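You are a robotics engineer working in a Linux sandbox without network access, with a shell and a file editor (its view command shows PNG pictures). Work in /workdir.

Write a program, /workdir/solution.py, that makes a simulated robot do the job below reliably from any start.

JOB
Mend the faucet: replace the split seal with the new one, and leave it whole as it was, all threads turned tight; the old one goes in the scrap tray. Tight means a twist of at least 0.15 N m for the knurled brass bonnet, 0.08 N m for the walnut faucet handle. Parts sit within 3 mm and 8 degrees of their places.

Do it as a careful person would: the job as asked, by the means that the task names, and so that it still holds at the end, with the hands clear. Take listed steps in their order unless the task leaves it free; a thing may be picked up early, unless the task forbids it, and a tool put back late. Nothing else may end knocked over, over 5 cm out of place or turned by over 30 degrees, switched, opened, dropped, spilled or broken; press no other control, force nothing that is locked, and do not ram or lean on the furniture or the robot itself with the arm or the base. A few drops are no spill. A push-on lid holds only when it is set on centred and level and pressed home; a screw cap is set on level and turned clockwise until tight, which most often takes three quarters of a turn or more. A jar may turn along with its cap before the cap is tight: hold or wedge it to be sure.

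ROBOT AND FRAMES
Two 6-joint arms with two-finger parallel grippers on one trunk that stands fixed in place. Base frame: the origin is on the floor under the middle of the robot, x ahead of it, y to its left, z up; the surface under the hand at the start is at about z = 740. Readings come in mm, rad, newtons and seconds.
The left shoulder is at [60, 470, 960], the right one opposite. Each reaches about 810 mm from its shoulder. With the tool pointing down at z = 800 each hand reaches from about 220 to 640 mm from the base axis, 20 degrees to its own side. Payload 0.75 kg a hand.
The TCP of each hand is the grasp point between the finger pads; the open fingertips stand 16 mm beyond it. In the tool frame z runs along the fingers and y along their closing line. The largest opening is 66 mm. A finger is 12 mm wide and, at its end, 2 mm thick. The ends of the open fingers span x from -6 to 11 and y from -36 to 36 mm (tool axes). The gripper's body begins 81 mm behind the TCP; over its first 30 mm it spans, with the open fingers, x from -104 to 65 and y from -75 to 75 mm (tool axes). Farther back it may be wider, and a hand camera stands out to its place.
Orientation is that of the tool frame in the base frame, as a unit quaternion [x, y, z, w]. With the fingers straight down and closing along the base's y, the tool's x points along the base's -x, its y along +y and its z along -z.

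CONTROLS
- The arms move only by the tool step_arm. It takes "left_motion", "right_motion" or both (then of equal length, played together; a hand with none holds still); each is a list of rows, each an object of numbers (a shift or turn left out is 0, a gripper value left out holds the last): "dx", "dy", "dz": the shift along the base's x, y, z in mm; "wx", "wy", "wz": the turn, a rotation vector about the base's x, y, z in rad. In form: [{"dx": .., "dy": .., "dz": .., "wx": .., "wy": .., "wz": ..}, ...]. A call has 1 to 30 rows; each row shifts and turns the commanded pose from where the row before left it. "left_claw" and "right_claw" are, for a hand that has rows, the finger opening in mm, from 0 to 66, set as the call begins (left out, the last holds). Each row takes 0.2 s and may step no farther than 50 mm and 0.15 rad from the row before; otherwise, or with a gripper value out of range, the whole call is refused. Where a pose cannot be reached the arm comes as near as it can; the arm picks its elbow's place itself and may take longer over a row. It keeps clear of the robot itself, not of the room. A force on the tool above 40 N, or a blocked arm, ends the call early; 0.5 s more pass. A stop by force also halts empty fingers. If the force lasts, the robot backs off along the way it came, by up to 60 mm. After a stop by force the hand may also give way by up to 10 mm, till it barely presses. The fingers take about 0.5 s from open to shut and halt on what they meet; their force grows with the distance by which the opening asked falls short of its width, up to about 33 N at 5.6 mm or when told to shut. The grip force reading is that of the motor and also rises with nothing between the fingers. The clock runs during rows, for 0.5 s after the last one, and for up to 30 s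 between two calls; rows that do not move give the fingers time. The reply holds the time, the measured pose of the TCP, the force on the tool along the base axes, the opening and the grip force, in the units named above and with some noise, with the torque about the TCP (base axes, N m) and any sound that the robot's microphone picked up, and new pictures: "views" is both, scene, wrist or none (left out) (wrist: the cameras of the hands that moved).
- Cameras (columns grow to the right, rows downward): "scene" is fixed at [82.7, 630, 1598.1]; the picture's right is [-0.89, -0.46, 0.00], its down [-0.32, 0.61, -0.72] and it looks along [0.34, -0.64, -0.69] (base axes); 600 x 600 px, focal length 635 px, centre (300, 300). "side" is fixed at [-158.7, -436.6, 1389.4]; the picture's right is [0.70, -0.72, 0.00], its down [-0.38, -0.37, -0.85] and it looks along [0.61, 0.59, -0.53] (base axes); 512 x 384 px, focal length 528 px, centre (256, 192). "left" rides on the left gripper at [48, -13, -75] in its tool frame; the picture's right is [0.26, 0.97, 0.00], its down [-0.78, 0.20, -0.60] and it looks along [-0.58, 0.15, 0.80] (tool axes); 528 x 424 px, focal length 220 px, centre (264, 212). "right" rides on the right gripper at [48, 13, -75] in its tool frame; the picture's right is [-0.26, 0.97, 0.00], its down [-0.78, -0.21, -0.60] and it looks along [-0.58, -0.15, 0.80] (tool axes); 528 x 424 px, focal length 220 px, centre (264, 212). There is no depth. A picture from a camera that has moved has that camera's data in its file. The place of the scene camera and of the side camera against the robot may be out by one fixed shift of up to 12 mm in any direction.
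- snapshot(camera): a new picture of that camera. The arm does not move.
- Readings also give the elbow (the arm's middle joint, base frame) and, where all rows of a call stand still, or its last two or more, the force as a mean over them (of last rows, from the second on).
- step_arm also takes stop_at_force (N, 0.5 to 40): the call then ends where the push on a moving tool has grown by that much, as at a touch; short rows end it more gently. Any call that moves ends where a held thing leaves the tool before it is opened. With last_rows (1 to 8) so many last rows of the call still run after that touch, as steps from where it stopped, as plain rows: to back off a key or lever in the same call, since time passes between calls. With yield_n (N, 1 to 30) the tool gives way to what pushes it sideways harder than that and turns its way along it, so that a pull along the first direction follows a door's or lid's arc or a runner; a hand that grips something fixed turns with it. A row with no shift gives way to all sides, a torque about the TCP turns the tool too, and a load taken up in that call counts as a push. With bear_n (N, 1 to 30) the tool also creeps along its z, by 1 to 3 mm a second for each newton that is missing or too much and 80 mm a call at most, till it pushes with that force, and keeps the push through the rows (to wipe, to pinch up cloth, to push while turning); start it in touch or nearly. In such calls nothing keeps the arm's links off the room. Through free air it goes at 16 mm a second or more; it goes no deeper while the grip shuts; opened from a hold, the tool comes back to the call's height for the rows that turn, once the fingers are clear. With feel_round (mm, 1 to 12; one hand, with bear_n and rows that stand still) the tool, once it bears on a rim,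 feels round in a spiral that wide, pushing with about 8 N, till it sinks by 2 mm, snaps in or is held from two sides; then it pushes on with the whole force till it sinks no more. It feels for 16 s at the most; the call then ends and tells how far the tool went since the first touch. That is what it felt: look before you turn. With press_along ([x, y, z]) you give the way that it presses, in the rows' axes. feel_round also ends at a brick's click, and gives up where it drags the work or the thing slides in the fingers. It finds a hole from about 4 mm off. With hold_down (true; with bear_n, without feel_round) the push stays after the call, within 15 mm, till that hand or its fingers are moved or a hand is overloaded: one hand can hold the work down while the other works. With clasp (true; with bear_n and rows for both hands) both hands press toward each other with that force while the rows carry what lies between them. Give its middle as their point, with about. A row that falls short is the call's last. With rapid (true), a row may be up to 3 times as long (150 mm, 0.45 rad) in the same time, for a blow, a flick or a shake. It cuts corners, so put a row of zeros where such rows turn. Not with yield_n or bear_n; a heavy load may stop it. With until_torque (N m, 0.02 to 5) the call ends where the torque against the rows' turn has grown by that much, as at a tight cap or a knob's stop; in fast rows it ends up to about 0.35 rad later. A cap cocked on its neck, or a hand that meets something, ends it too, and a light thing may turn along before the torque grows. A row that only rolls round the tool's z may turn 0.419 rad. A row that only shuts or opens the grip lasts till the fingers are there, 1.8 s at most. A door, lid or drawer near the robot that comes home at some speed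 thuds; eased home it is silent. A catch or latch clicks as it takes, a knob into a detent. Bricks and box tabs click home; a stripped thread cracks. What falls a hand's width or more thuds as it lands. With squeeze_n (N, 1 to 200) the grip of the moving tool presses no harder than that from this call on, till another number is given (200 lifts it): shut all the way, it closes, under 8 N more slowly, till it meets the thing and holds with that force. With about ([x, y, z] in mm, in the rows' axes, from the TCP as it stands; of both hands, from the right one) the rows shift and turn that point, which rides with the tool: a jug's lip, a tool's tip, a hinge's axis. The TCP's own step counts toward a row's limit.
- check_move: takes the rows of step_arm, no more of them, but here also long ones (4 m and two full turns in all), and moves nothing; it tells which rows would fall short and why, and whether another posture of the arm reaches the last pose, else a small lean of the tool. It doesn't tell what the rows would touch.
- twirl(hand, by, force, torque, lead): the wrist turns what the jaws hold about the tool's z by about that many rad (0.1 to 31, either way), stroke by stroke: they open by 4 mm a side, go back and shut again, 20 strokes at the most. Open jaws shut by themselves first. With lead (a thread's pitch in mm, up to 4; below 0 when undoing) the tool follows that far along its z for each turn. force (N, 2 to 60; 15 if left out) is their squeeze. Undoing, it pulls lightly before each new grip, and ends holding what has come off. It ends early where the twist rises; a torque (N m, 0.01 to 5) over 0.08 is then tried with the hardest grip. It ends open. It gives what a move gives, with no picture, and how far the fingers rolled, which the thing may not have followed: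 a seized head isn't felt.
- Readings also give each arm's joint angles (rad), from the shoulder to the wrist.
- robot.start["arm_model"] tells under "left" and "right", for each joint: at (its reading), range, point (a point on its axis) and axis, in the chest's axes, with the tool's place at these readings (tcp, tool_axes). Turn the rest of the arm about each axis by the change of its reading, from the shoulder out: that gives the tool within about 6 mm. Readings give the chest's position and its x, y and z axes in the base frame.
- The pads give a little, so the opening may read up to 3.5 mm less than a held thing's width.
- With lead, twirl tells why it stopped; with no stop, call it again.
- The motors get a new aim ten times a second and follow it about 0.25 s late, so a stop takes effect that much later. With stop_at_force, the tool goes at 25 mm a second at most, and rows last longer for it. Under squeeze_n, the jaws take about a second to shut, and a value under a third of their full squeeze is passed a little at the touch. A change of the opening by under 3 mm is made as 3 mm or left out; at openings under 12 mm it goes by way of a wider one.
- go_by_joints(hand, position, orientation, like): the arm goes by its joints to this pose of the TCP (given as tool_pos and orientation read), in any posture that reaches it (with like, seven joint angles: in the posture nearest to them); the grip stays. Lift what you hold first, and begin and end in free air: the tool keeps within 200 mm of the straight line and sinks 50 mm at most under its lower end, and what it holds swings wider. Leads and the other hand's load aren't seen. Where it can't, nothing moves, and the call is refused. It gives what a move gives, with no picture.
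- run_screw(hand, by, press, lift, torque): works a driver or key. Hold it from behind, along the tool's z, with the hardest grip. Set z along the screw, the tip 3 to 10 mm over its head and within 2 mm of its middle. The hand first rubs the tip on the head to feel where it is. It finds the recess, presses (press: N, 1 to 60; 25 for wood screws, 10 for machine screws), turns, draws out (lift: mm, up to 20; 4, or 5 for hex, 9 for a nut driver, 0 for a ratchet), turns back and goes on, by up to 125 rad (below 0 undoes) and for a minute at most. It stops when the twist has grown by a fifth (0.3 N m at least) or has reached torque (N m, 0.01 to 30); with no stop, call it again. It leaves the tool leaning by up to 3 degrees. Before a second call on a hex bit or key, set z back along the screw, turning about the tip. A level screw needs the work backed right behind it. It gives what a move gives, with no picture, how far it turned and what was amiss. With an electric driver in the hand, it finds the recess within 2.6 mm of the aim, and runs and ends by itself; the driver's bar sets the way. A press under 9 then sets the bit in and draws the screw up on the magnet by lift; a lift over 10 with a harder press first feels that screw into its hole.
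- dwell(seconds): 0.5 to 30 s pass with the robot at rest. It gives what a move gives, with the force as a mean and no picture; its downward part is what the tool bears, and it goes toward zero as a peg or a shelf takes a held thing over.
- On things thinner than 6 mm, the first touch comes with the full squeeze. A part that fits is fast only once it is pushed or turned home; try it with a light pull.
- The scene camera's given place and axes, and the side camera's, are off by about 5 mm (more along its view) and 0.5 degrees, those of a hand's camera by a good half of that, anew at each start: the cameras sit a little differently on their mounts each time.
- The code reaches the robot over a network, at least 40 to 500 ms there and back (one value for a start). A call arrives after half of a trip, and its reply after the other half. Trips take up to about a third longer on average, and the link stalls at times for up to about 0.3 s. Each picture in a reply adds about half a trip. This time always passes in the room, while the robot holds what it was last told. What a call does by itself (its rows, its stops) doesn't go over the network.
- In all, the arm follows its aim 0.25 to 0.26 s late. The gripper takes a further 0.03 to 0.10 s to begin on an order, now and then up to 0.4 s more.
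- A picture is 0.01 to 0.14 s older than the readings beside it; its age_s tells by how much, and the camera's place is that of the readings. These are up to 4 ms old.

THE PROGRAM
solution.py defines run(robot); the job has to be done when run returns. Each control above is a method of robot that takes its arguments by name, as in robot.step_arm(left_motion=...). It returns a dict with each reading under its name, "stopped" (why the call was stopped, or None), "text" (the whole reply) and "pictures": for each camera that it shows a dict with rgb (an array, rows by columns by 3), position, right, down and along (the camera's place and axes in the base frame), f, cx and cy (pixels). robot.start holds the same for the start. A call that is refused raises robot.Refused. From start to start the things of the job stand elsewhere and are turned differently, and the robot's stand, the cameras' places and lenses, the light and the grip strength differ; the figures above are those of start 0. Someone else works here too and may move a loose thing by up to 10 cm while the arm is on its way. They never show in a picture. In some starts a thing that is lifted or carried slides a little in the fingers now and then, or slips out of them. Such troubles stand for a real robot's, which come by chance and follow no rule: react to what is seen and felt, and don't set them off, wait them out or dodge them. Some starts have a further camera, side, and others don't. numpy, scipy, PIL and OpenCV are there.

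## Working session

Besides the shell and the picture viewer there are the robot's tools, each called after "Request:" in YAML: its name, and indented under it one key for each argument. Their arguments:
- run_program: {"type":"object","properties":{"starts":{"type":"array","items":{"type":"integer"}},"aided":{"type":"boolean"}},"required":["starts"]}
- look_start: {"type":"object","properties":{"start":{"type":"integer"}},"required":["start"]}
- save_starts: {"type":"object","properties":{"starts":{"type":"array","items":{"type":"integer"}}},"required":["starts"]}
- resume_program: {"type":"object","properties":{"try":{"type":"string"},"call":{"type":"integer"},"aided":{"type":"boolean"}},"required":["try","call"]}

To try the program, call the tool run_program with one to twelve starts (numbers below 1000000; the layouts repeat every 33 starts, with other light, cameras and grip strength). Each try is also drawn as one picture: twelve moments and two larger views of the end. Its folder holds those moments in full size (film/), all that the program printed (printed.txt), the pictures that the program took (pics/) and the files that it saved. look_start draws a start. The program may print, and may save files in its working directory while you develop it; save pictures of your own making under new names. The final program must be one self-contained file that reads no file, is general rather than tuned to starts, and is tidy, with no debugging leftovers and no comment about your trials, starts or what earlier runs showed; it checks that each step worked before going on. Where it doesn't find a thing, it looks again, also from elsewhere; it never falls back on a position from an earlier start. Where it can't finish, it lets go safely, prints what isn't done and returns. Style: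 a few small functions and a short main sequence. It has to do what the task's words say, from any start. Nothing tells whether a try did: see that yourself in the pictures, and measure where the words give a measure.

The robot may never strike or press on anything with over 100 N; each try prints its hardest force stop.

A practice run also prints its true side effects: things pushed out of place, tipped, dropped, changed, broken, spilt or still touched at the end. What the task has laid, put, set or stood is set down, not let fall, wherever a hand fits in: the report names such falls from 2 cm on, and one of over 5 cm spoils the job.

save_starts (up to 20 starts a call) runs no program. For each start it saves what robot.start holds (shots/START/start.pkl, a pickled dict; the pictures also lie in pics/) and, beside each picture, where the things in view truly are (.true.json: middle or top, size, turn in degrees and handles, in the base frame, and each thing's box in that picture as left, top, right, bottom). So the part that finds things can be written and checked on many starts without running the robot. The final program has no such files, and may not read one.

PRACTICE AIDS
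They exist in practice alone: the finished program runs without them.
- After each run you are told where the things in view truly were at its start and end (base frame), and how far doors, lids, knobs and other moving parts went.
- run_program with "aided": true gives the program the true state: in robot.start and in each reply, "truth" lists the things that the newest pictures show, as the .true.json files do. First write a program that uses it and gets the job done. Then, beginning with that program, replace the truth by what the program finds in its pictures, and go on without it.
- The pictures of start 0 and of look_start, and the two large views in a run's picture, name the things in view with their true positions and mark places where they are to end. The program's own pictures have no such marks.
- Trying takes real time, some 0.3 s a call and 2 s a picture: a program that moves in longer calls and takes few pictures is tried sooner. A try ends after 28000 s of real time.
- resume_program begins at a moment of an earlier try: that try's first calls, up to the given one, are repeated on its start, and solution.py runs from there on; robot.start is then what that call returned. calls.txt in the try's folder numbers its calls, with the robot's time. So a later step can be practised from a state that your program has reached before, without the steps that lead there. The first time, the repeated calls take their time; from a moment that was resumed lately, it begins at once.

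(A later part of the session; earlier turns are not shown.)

```bash
cd /workdir; ls; ls src dev; wc -l src/*; cat build.sh
```

```text
build.sh
dev
old
pics
runs
shots
solution.py
src
start0
v
dev:
an1.py
an10.py
an11.py
an12.py
an13.py
an14.py
an15.py
an16.py
an17.py
an18.py
an19.py
an2.py
an20.py
an21.py
an22.py
an23.py
an24.py
an25.py
an26.py
an27.py
an3.py
an4.pkl
an4.py
an5.py
an6.py
an7.py
an8.py
an9.py
base.py
base2.py
bench.pkl
bench.py
bench_make.py
calib.pkl
calib.py
core.py
debug.py
e1.py
e10.py
e11.py
e2.py
e3.py
e4.py
e5.py
e6.py
e7.py
e8.py
e9.py
fing.py
gfit.pkl
gfit.py
kin.py
m1.py
m2.py
m3.py
m4.py
m5.py
m6.py
mock.py
mont.py
nt.sh
ortho.py
sub.py
t1.py
t2.py
t3.py
t4.py

src:
10_geometry.py
15_parts.py
20_edges.py
25_seeing.py
30_arm.py
40_faucet.py
50_table.py
60_handling.py
70_main.py
  108 src/10_geometry.py
   61 src/15_parts.py
   76 src/20_edges.py
   91 src/25_seeing.py
  192 src/30_arm.py
  176 src/40_faucet.py
  220 src/50_table.py
  378 src/60_handling.py
  124 src/70_main.py
 1426 total
#!/bin/bash
# ./build.sh [extra.py] : dev build ; ./build.sh final : clean build
cd /workdir
if [ "$1" = final ]; then cat src/*.py | grep -v '#D$' > solution.py; else cat src/*.py $1 dev/debug.py > solution.py; fi
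python3 -c "import ast;ast.parse(open('solution.py').read())"; wc -l solution.py
```

```bash
cd /workdir; cat src/10_geometry* src/15_parts* src/20_edges*
```

```text
"""Mend the faucet: take off handle, bonnet and friction ring, change the seal, build it up again.

Lengths are in mm and angles in rad. Places are given in the faucet's frame: the origin lies on the
table under the stem, x points from the spout to the upright, z is up. A pose of a hand is
(x, y, z, yaw, tilt): yaw counts from the direction away from the shoulder, and tilt swings the
fingertips forward about their closing line, which so stays level.
"""
import copy
import functools

import cv2
import numpy as np
from scipy import ndimage
from scipy.optimize import least_squares
from scipy.spatial import cKDTree
from scipy.spatial.transform import Rotation

norm = np.linalg.norm
DOWN = np.diag([-1.0, 1.0, -1.0])
TIP = 16.0  # the fingertips stand this far beyond the TCP


class Trouble(Exception):
    """A step did not work."""


# ---------------------------------------------------------------- geometry

def turn(vector):
    return cv2.Rodrigues(np.array(vector, float))[0]


def frame(rotation, origin):
    T = np.eye(4)
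    T[:3, :3], T[:3, 3] = rotation, origin
    return T


def shifted(six):
    return frame(turn(six[3:6]), six[:3])


def inverse(T):
    return frame(T[:3, :3].T, -T[:3, :3].T @ T[:3, 3])


def carry(T, points):
    return np.asarray(points, float) @ T[:3, :3].T + T[:3, 3]


def difference(A, B):
    """Shift and rotation vector that lead from frame A to frame B."""
    return np.r_[B[:3, 3] - A[:3, 3], Rotation.from_matrix(B[:3, :3] @ A[:3, :3].T).as_rotvec()]


def squared_up(axes):
    u, _, v = np.linalg.svd(np.transpose(axes))
    return u @ v


def unit(vectors):
    return vectors / (norm(vectors, axis=-1, keepdims=True) + 1e-9)


def circle(count):
    angles = (np.arange(count) + 0.5) * 2 * np.pi / count
    return np.stack([np.cos(angles), np.sin(angles), 0 * angles], 1)


def grid(*axes):
    return np.stack(np.meshgrid(*axes, indexing="ij"), -1).astype(float)


class Chain:
    """Kinematics of one arm, as its readings tell them."""

    def __init__(self, start, hand):
        model = start["arm_model"][hand]
        used = [i for i, axis in enumerate(model["axis"]) if norm(axis) > 0.5]
        chest = np.array(start["chest position"], float)
        self.at = np.array(model["at"])[used]
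        self.limits = np.array(model["range"])[used]
        self.points = np.array(model["point"])[used] + chest
        self.axes = unit(np.array(model["axis"])[used])
        self.home = frame(squared_up(model["tool_axes"]), model["tcp"] + chest)

    def forward(self, q, jacobian=False):
        R, t, axes, points = np.eye(3), np.zeros(3), [], []
        for axis, point, angle in zip(self.axes, self.points, q - self.at):
            axes.append(R @ axis)
            points.append(R @ point + t)
            R = R @ turn(axis * angle)
            t = points[-1] - R @ point
        T = frame(R, t) @ self.home
        if jacobian:
            return T, np.c_[np.cross(axes, T[:3, 3] - points), axes].T
        return T

    def solve(self, T, q):
        """The joint angles near q that give the frame T; None where it is out of reach."""
        for _ in range(25):
            here, J = self.forward(q, True)
            step = np.linalg.lstsq(J, difference(here, T), rcond=None)[0]
            q = q + step * min(1.0, 0.4 / (np.abs(step).max() + 1e-12))
            if np.abs(step).max() < 1e-4:
                return q
        return None


# ---------------------------------------------------------------- the parts

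class Part:
    """A round part: its outline as (radius, height), its colour against the table, its height on the faucet,
    the height at which it meets the stem, where and how hard the fingers take it, the twist that makes it
    tight, how its axis slopes when it lies, and from how much of a lean it comes to stand by itself."""

    def __init__(self, name, profile, colour, seat, entry, level, force=200, torque=0.0, sides=24, slope=0.0, lean=0.55):
        self.name, self.colour, self.sides, self.slope, self.lean = name, colour, sides, slope, lean
        self.radius, self.height = np.max(profile, 0)
        self.profile = [(0, profile[0][1])] + profile + [(0, self.height)]
        self.seat, self.entry, self.level, self.force, self.torque = seat, entry, level, force, torque
        self.pinch = np.array((0.5, 0, 4) if torque else (3.5, 0, 13))
        self.opening = 2 * self.radius + 18

    def point(self, tilt, lean=0.0):
        """The middle of the part's foot in the tool's frame, when it is taken with this tilt and leans so far."""
        return self.pinch + turn([0, tilt, 0]) @ (turn([0, -lean, 0])[:, 2] * self.level + [0, 0, 4 * abs(np.sin(tilt))])

    def middle(self, T):
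        return carry(T, [0, 0, self.height / 2])

    def depth(self, lean):
        """How far the leaning part reaches below the middle of its foot."""
        return max(radius * abs(np.sin(lean)) - z * np.cos(lean) for radius, z in self.profile + [(self.profile[1][0], 0)])

    def rests(self, place):
        """The frames in which the part may come to rest on a place: standing, lying any way round, or on its head."""
        turns = [(0, 0)] + [(k * np.pi / 4, np.pi / 2 - self.slope) for k in range(8)] + [(0, np.pi)] * bool(self.torque)
        return [frame(turn([0, 0, yaw]), place) @ shifted([-np.sin(lean) * self.height / 2, 0, self.depth(lean), 0, lean, 0])
                for yaw, lean in turns]

    def spread(self, aside, up, lean=0.0):
        """How far a fit may shift and turn the part."""
        return np.array([aside, aside, up, lean, lean, 0.3 * (self.sides < 24)])

    def fills(self, width):
        return 2 * self.radius - 8 < width < 2 * self.radius + 3


def washer(height):
    return [(5.4, 0), (9.7, 0), (9.7, height), (5.4, height)]


# Colours are (middle, spread) of lightness, red over green and green over blue, less those of the table.
WALNUT = (-0.9, 0.1, 0.0), (0.42, 0.1, 0.17)
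BRASS = (-0.3, 0.08, 0.5), (0.7, 0.2, 0.25)
WHITE = (0.0, -0.22, -0.3), (0.55, 0.11, 0.15)
BLACK = (-1.2, -0.15, -0.24), (0.5, 0.15, 0.2)
RED = (-0.6, 0.55, -0.12), (0.7, 0.25, 0.25)
BLUE = (-0.5, -0.6, -0.7), (0.6, 0.25, 0.3)

STEM_TOP, PITCH, THREAD = 142.0, 1.6, 4.8
HANDLE = Part("handle", [(11.8, 16), (15.8, 50), (15.5, 78.3), (11.3, 84)], WALNUT, 126, STEM_TOP, 70,
              torque=0.08, sides=8, slope=0.09, lean=0.1)
BONNET = Part("bonnet", [(11, 0), (15.6, 0), (15.6, 23), (12.8, 31), (5.4, 31)], BRASS, 90, 119, 19, torque=0.15)
RING = Part("friction ring", washer(8), WHITE, 109, STEM_TOP, 5.8, 20)
OLD_SEAL = Part("split seal", washer(9), BLACK, 100, STEM_TOP, 5.3, 8)
NEW_SEAL = Part("new seal", washer(9), RED, 100, STEM_TOP, 4.7, 8)


# ---------------------------------------------------------------- pictures and edges

class View:
    """A picture of a hand's camera, with the joint angles at which it was taken."""

    def __init__(self, picture, q, width):
        self.rgb = picture["rgb"]
        self.focal, self.centre = picture["f"], np.array([picture["cx"], picture["cy"]]) - 0.5
        self.q, self.width, self.pose, self.marks = q, width, np.eye(4), None

    def project(self, points, pose=None):
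        pose = self.pose if pose is None else pose
        seen = (points - pose[:3, 3]) @ pose[:3, :3]
        return self.centre + self.focal * seen[..., :2] / np.maximum(seen[..., 2:], 1.0)


def sample(image, pixels, outside=np.nan):
    flat = pixels.reshape(-1, pixels.shape[-2], 2).astype(np.float32)
    values = cv2.remap(np.float32(image), flat[..., 0], flat[..., 1], cv2.INTER_LINEAR, borderValue=[outside] * 4)
    return values.reshape(pixels.shape[:-1] + image.shape[2:])


def line(a, b, bright, count):
    """Edge samples from a to b: rows of (point, direction, way to the bright side)."""
    a, b = np.array(a, float), np.array(b, float)
    share = 0.05 + 0.9 * (np.arange(count)[:, None] + 0.5) / count
    return np.stack(np.broadcast_arrays(a + share * (b - a), unit(b - a), np.array(bright, float)), 1)


def rim(centre, radius, count, outward=1):
    """Edge samples round a level circle."""
    c = circle(count)
    return np.stack([centre + radius * c, c[:, [1, 0, 2]] * [-1, 1, 0], outward * c], 1)


def find_edges(view, image, edges, reach, pose=None):
    """Search across each edge for the step in brightness. Gives its pixel, normal and height."""
    at = view.project(edges[:, 0], pose)
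    along = unit(view.project(edges[:, 0] + 0.1 * edges[:, 1], pose) - at)
    normal = along[:, ::-1] * [1, -1]
    normal *= np.sign(((view.project(edges[:, 0] + 0.1 * edges[:, 2], pose) - at) * normal).sum(1))[:, None]
    steps = np.arange(-reach - 1.5, reach + 1.6, 0.25)
    across = at[:, None] + normal[:, None] * steps[:, None]
    profile = np.mean([sample(image, across + side * along[:, None]) for side in (-0.8, 0, 0.8)], 0)
    rise, steps = profile[:, 6:] - profile[:, :-6], steps[3:-3]
    rise[~np.isfinite(rise).all(1)] = 0
    best = (rise * np.exp(-0.5 * (steps / reach / 1.3) ** 2)).argmax(1)
    height = rise[np.arange(len(best)), best]
    weight = np.clip(rise - 0.5 * height[:, None], 0, None) * (np.abs(steps - steps[best, None]) < 1.6)
    offset = (weight * steps).sum(1) / (weight.sum(1) + 1e-6)
    return at + normal * offset[:, None], normal, height


def mark(view, image, edges, reach, least, pose=None):
    """The edges that show in the picture, as (model points, pixels, normals)."""
    pixels, normals, heights = find_edges(view, image, edges, reach, pose)
    shown = heights > least
    return edges[shown, 0], pixels[shown], normals[shown]


def misfit(view, marks, pose):
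    points, pixels, normals = marks
    return ((view.project(points, pose) - pixels) * normals).sum(1)


def robust_fit(residuals, spread, start=None, scale=0.3):
    """Least squares that shrugs off stray edges, with each unknown held near 0 by its spread."""
    spread = np.array(spread, float)

    def terms(x):
        r = residuals(x * spread)
        return np.r_[np.sign(r) * scale * np.sqrt(np.log1p((r / scale) ** 2)), x]
    first = np.zeros(len(spread)) if start is None else start / spread
    return least_squares(terms, first, max_nfev=30, xtol=1e-4, ftol=1e-5).x * spread
```

```bash
cd /workdir; cat src/25_seeing* src/30_arm*
```

```text
# ---------------------------------------------------------------- seeing the parts

WOOD = (5.1, 0.25, 0.4)


@functools.lru_cache(10)
def tones(view):
    """The picture as (lightness, red over green, green over blue), each measured against the table's wood."""
    logs = np.log(cv2.GaussianBlur(np.float32(view.rgb), (0, 0), 0.7) + 12)
    image = logs @ np.float32([[1 / 3, 1, 0], [1 / 3, -1, 1], [1 / 3, 0, -1]])
    seen = image[::4, ::4].reshape(-1, 3)
    seen = seen[(np.abs(seen - WOOD) < (0.7, 0.2, 0.22)).all(1)]
    return image - np.float32(np.median(seen, 0) if len(seen) > 200 else WOOD)


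def is_wood(t):
    return (np.abs(t[..., 0]) < 0.45) & (np.abs(t[..., 1] - 0.02) < 0.08) & (np.abs(t[..., 2]) < 0.12)


@functools.lru_cache(10)
def slopes(view):
    return [cv2.Sobel(tones(view) * np.float32([1, 1.5, 1.5]), -1, *order, scale=1 / 8) for order in ((1, 0), (0, 1))]


@functools.lru_cache(10)
def likeness(view, colour):
    middle, spread = np.float32(colour)
    return np.exp(-0.5 * (((tones(view) - middle) / spread) ** 2).sum(-1) ** 2 / 2)


def outline(part, T, view):
    """What shows of a part at T: its edges and its faces as (points, ways) in its own frame, and the faces' areas."""
    a = np.array([circle(part.sides) * radius + [0, 0, z] for radius, z in part.profile])
    b = np.roll(a, -1, 1)
    normals = np.cross(b[1:] - a[:-1], a[1:] - b[:-1])
    areas = (unit(carry(inverse(T), view.pose[:3, 3]) - a[:-1]) * normals).sum(-1)
    facing, sharp = areas > 0, (unit(normals[1:]) * unit(normals[:-1])).sum(-1) < 0.97
    creases, flanks = (facing[1:] != facing[:-1]) | facing[1:] & sharp, facing != np.roll(facing, 1, 1)
    ends = zip(np.r_[a[1:-1][creases], a[:-1][flanks]], np.r_[b[1:-1][creases], a[1:][flanks]])
    edges = np.concatenate([line(p, q, p, int(norm(q - p) / 3) + 1) for p, q in ends])
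    facing[[0, -1]] = False
    return (edges[:, 0], edges[:, 1]), ((a[1:] + a[:-1] + b[1:] + b[:-1])[facing] / 4, unit(b - a)[1:][facing]), areas[facing]


def placed(points, turns, feet):
    return points @ turns.transpose(0, 2, 1) + feet[:, None]


def steps(view, points, ways, turns, feet):
    """How clearly, from 0 to 1, the picture has a step across these ways at these points, in each of many frames."""
    at, ahead = [view.project(placed(p, turns, feet)) for p in (points, points + ways)]
    along, (right, down) = unit(ahead - at), slopes(view)
    step = norm(sample(right, at, 0) * along[..., 1:] - sample(down, at, 0) * along[..., :1], axis=-1)
    return step / (step + 0.07)


def plainness(view, part, T):
    """How free of steps the faces of a part at T are. A knurl that runs the wrong way spoils it."""
    _, faces, areas = outline(part, T, view)
    return 1 - steps(view, *faces, T[None, :3, :3], T[None, :3, 3])[0] @ areas / areas.sum()


def fit_part(views, part, guess, spread, rounds=8):
    """Shift and turn a part about its gripped middle till its edges and colour match the pictures.

    The spread says how far it may be from the guess, along and about the guess's axes.
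    Gives a score from 0 to 1 and the part's frame.
    """
    pivot, spread, random = np.array([0, 0, part.level]), np.array(spread, float), np.random.default_rng(0)
    best, T = np.zeros(6), guess
    for size in 1.2 * 0.6 ** np.arange(rounds):
        trials = np.r_[[best], best + size * random.standard_normal((int(300 + 1500 * size), 6))]
        turns = guess[:3, :3] @ Rotation.from_euler("XYZ", (trials * spread)[:, 3:]).as_matrix()
        feet, scores = carry(guess, pivot + (trials * spread)[:, :3]) - turns @ pivot, 0
        for view in views:
            edges, faces, _ = outline(part, T, view)
            colour = sample(likeness(view, part.colour), view.project(placed(faces[0], turns, feet)), 0)
            scores += steps(view, *edges, turns, feet).mean(1) * np.sqrt(colour.mean(1)) / len(views)
        i = (scores * (1 - 0.01 * (trials ** 2 * (spread > 0)).sum(1))).argmax()
        best, T = trials[i], frame(turns[i], feet[i])
    return scores[i], T


def fit_resting(views, part, guesses):
    """The best fit of a part that may shift and turn, on what it rests on, from one of several frames."""
    fits = []
    for guess in guesses:
        up = np.abs(guess[2, :3])
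        fits.append(fit_part(views, part, guess, np.r_[(1 - up) * (4, 4, 3 + 0.1 * part.height), 0.3 * up]))
    return max(fits, key=lambda fit: fit[0] * (1 + 0.1 * fit[1][2, 2]) * sum(plainness(view, part, fit[1]) for view in views))


# ---------------------------------------------------------------- an arm

# Errors of the readings: base shift and turn, offsets of joints 2 to 6, camera shift and turn, edge bias.
ERROR_SPREAD = np.r_[40, 40, 20, 0.006, 0.006, 0.05, 0.012, 0.012, 0.06, 0.04, 0.07, 4, 4, 5, [0.005] * 3, 0.15]
# How far the command has to lead each joint to move it backward or forward, against weight and friction.
LEAD = np.array([[-1, -31, -14, -2.5, -4, -4], [1, -6, -3, 2.5, 5, 4]]) * 1e-3
RUN_UP = np.array([-8, -42, -24, 17, 34, -20]) * 1e-3  # the joints begin an exact approach this far from its end
FINGERTIPS = np.array([3.5, 0, TIP])
UP = np.array([0, 0, 1.0, 0, 0])


class Arm:
    """One arm with its camera. It takes a point of its tool to true poses, allowing for reading errors
    and joint friction. That point is the foot of the part that it holds or is about to take."""

    def __init__(self, robot, hand):
        self.robot, self.hand, self.side = robot, hand, 1 if hand == "left" else -1
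        self.chain = Chain(robot.start, hand)
        self.base = frame(np.eye(3), [0, 0, -740.0])
        self.errors, self.trim = np.zeros(len(ERROR_SPREAD)), np.zeros(6)
        self.read(robot.start)
        self.mount = inverse(self.chain.forward(self.q)) @ self.stated(robot.start["pictures"][hand])
        self.aim = self.aim_for(self.q, 0.5)
        self.point, self.held, self.upright = FINGERTIPS, None, 0.0
        self.plate_views, self.finger_view = [], None

    @staticmethod
    def stated(picture):
        return frame(squared_up([picture["right"], picture["down"], picture["along"]]), picture["position"])

    def read(self, reply):
        turned = Rotation.from_quat(reply[self.hand + "_orientation"]).as_matrix()
        guess = np.delete(reply[self.hand + "_joint angles"], 2)
        q = self.chain.solve(frame(turned, reply[self.hand + "_tool_pos"]), guess)
        self.q, self.stopped = guess if q is None else q, reply.get("stopped")
        self.width, self.twist = reply[self.hand + "_width"], -turned[:, 2] @ reply[self.hand + "_wrist_torque"]
        self.push = reply[self.hand + "_ft_force"][2]
        self.reply = reply #D

    def tool(self, q, errors=None):
        """Where the tool truly is at the readings q."""
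        e = self.errors if errors is None else errors
        return shifted(e[:6]) @ self.base @ self.chain.forward(q + np.r_[0, e[6:11]])

    def camera_mount(self, errors=None):
        e = self.errors if errors is None else errors
        return frame(self.mount[:3, :3] @ turn(e[14:17]), self.mount[:3, 3] + e[11:14])

    def shoulder(self):
        return carry(shifted(self.errors[:6]) @ self.base, self.chain.points[1])

    def bearing(self, place):
        way = place[:2] - self.shoulder()[:2]
        return np.arctan2(way[1], way[0])

    def pose(self, q=None):
        T = self.tool(self.q if q is None else q)
        place = carry(T, self.point)
        R = turn([0, 0, -self.bearing(place)]) @ T[:3, :3]
        return np.r_[place, np.arctan2(-R[0, 1], R[1, 1]), np.arctan2(-R[2, 0], -R[2, 2])]

    def frame_of(self, pose, point):
        """The tool's frame that puts the given point of the tool at the pose."""
        R = turn([0, 0, self.bearing(pose) + pose[3]]) @ turn([0, -pose[4], 0]) @ DOWN
        return frame(R, pose[:3] - R @ point)

    def joints(self, pose, point, near=None):
        """The readings that go with a pose; None where the arm would be stretched or at a stop."""
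        offsets = np.r_[0, self.errors[6:11]]
        T = inverse(shifted(self.errors[:6]) @ self.base) @ self.frame_of(np.array(pose, float), point)
        if near is None:
            way = T[:2, 3] - self.chain.points[0, :2]
            near = np.array([-self.side * np.arctan2(way[1], way[0]), 0.3, 1.5, 0, 1.2, self.side * pose[3]])
        q = self.chain.solve(T, near + offsets)
        if q is None:
            return None
        q, (low, high) = q - offsets, self.chain.limits.T
        return q if q[2] > 0.5 and q[4] > 0.2 and (q > low + 0.08).all() and (q < high - 0.08).all() else None

    def reaches(self, pose, point=None, bend=0.0):
        q = self.joints(pose, self.point if point is None else point)
        return q is not None and q[2] > bend

    def aim_for(self, goal, way):
        """Make these joint angles the goal. Gives the command that takes the joints there from the way they come."""
        self.goal, self.way = goal, way
        return goal + LEAD[0] + way * (LEAD[1] - LEAD[0]) + self.trim

    def order(self, control, **arguments):
        """Give an order and read the reply. A stop is trouble, unless it was asked for."""
        try:
            self.read(control(**arguments))
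        except self.robot.Refused as refusal:
            raise Trouble("the %s arm refused an order (%s)" % (self.hand, refusal))
        if self.stopped:
            note('STOP', self.stopped, self.pose(), self.width, '|', self.reply['text'][:260].replace('\n', ' ')) #D
            self.aim = self.aim_for(self.q, 0.5)
            if "until_torque" not in arguments:
                raise Trouble("the %s arm was stopped (%s)" % (self.hand, self.stopped))

    def play(self, aims, **options):
        """Command a series of joint angles as rows."""
        frames = [self.chain.forward(aim) for aim in [self.aim] + aims]
        rows = []
        for a, b in zip(frames, frames[1:]):
            step = difference(a, b)
            count = int(max(norm(step[:3]) / 48, norm(step[3:]) / 0.145)) + 1
            rows += [dict(zip(("dx", "dy", "dz", "wx", "wy", "wz"), (step / count).tolist()))] * count
        self.aim = aims[-1]
        for first in range(0, len(rows), 30):
            self.order(self.robot.step_arm, **{self.hand + "_motion": rows[first:first + 30]}, **options)
            if self.stopped:
                break

    def swing(self, aim):
        """Command joint angles directly, which is more exact than rows are."""
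        T = self.chain.forward(aim)
        try:
            self.order(self.robot.go_by_joints, hand=self.hand, position=T[:3, 3].tolist(), like=np.insert(aim, 2, 0).tolist(),
                       orientation=Rotation.from_matrix(T[:3, :3]).as_quat().tolist())
            self.aim = aim
        except Trouble:
            note('SWING REFUSED', _tb.format_exc()[-300:]) #D
            if self.stopped:
                raise
            self.play([aim] * 3)

    def solved(self, pose, near=None):
        goal = self.joints(pose, self.point, near)
        if goal is None:
            raise Trouble("the %s arm does not reach that far" % self.hand)
        return goal

    def jump(self, pose):
        self.swing(self.aim_for(self.solved(pose), 0.5))

    def move(self, *poses, **options):
        """Go straight from pose to pose. Gives by how much the last one was missed."""
        start, aims = self.pose(self.goal), []
        for pose in np.array(poses, float):
            count = int(max(norm((pose - start)[:3]) / 25, norm((pose - start)[3:]) / 0.13)) + 1
            for between in np.linspace(start, pose, count + 1)[1:]:
                goal = self.solved(between, self.goal)
                aims.append(self.aim_for(goal, np.clip(self.way + 5 * (goal - self.goal) / (LEAD[1] - LEAD[0]), 0, 1)))
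            start = pose
        self.play(aims + aims[-1:], **options)
        note('move', self.hand[0], pose, 'miss', pose[:3] - self.pose()[:3], 'way', self.way, 'dq', (goal - self.q) * 1e3, 'Fz', self.push, 'tw', self.twist, 'w', self.width) #D
        return pose[:3] - self.pose()[:3]

    def ease(self):
        """Let the arm stand where it is, pushing to no side."""
        self.play([self.aim_for(self.q, 0.5)])

    def approach(self, pose, across, up):
        """Come down to a pose, with every joint from the same side each time, till it is met that closely."""
        if self.move(pose + 9 * UP)[2] < -9:
            raise Trouble("something is in the way of the %s hand" % self.hand)
        goal = self.solved(pose, self.goal)
        J = self.chain.forward(goal, True)[1]
        for _ in range(8):
            aim = self.aim_for(goal, 1.0 * (RUN_UP < 0))
            self.swing(aim + RUN_UP)
            self.swing(aim)
            _m = pose[:3] - self.pose()[:3] #D
            self.ease()
            miss = pose[:3] - self.pose()[:3]
            wanted = np.r_[0.6 * miss @ self.base[:3, :3], np.zeros(9)]
            step = np.linalg.lstsq(np.r_[J[:3], 80 * J[3:], 40 * np.eye(6)], wanted, rcond=None)[0]
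            self.trim = np.clip(self.trim + step, -0.012, 0.012)
            note('approach', _ + 1, pose, 'first', _m, 'miss', miss, 'dq', (goal - self.q) * 1e3, 'trim', self.trim * 1e3, 't', _STATE['time']) #D
            if norm(miss[:2]) < across and abs(miss[2]) < up:
                break

    def claw(self, opening, force=200):
        _p = self.pose() #D
        self.play([self.aim] * (2 if opening else 6), squeeze_n=force, **{self.hand + "_claw": float(opening)})
        note('claw', opening, force, 'w', self.width, self.reply[self.hand + '_grasp_force'], 'moved', (self.pose() - _p)[:3]) #D

    def work_with(self, T):
        """Take the foot of a part at the frame T as the tool's point, and note the tilt that stands it upright."""
        held = inverse(self.tool(self.q)) @ T
        self.point, self.upright = held[:3, 3] * [1, 0, 1], np.arctan2(*-held[[0, 2], 2])

    def look(self):
        picture = self.robot.snapshot(camera=self.hand)["pictures"][self.hand]
        q = self.chain.solve(self.stated(picture) @ inverse(self.mount), self.q)
        view = View(picture, self.q if q is None else q, self.width)
        view.pose = self.tool(view.q) @ self.camera_mount()
        keep(self, view) #D
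        return view
```

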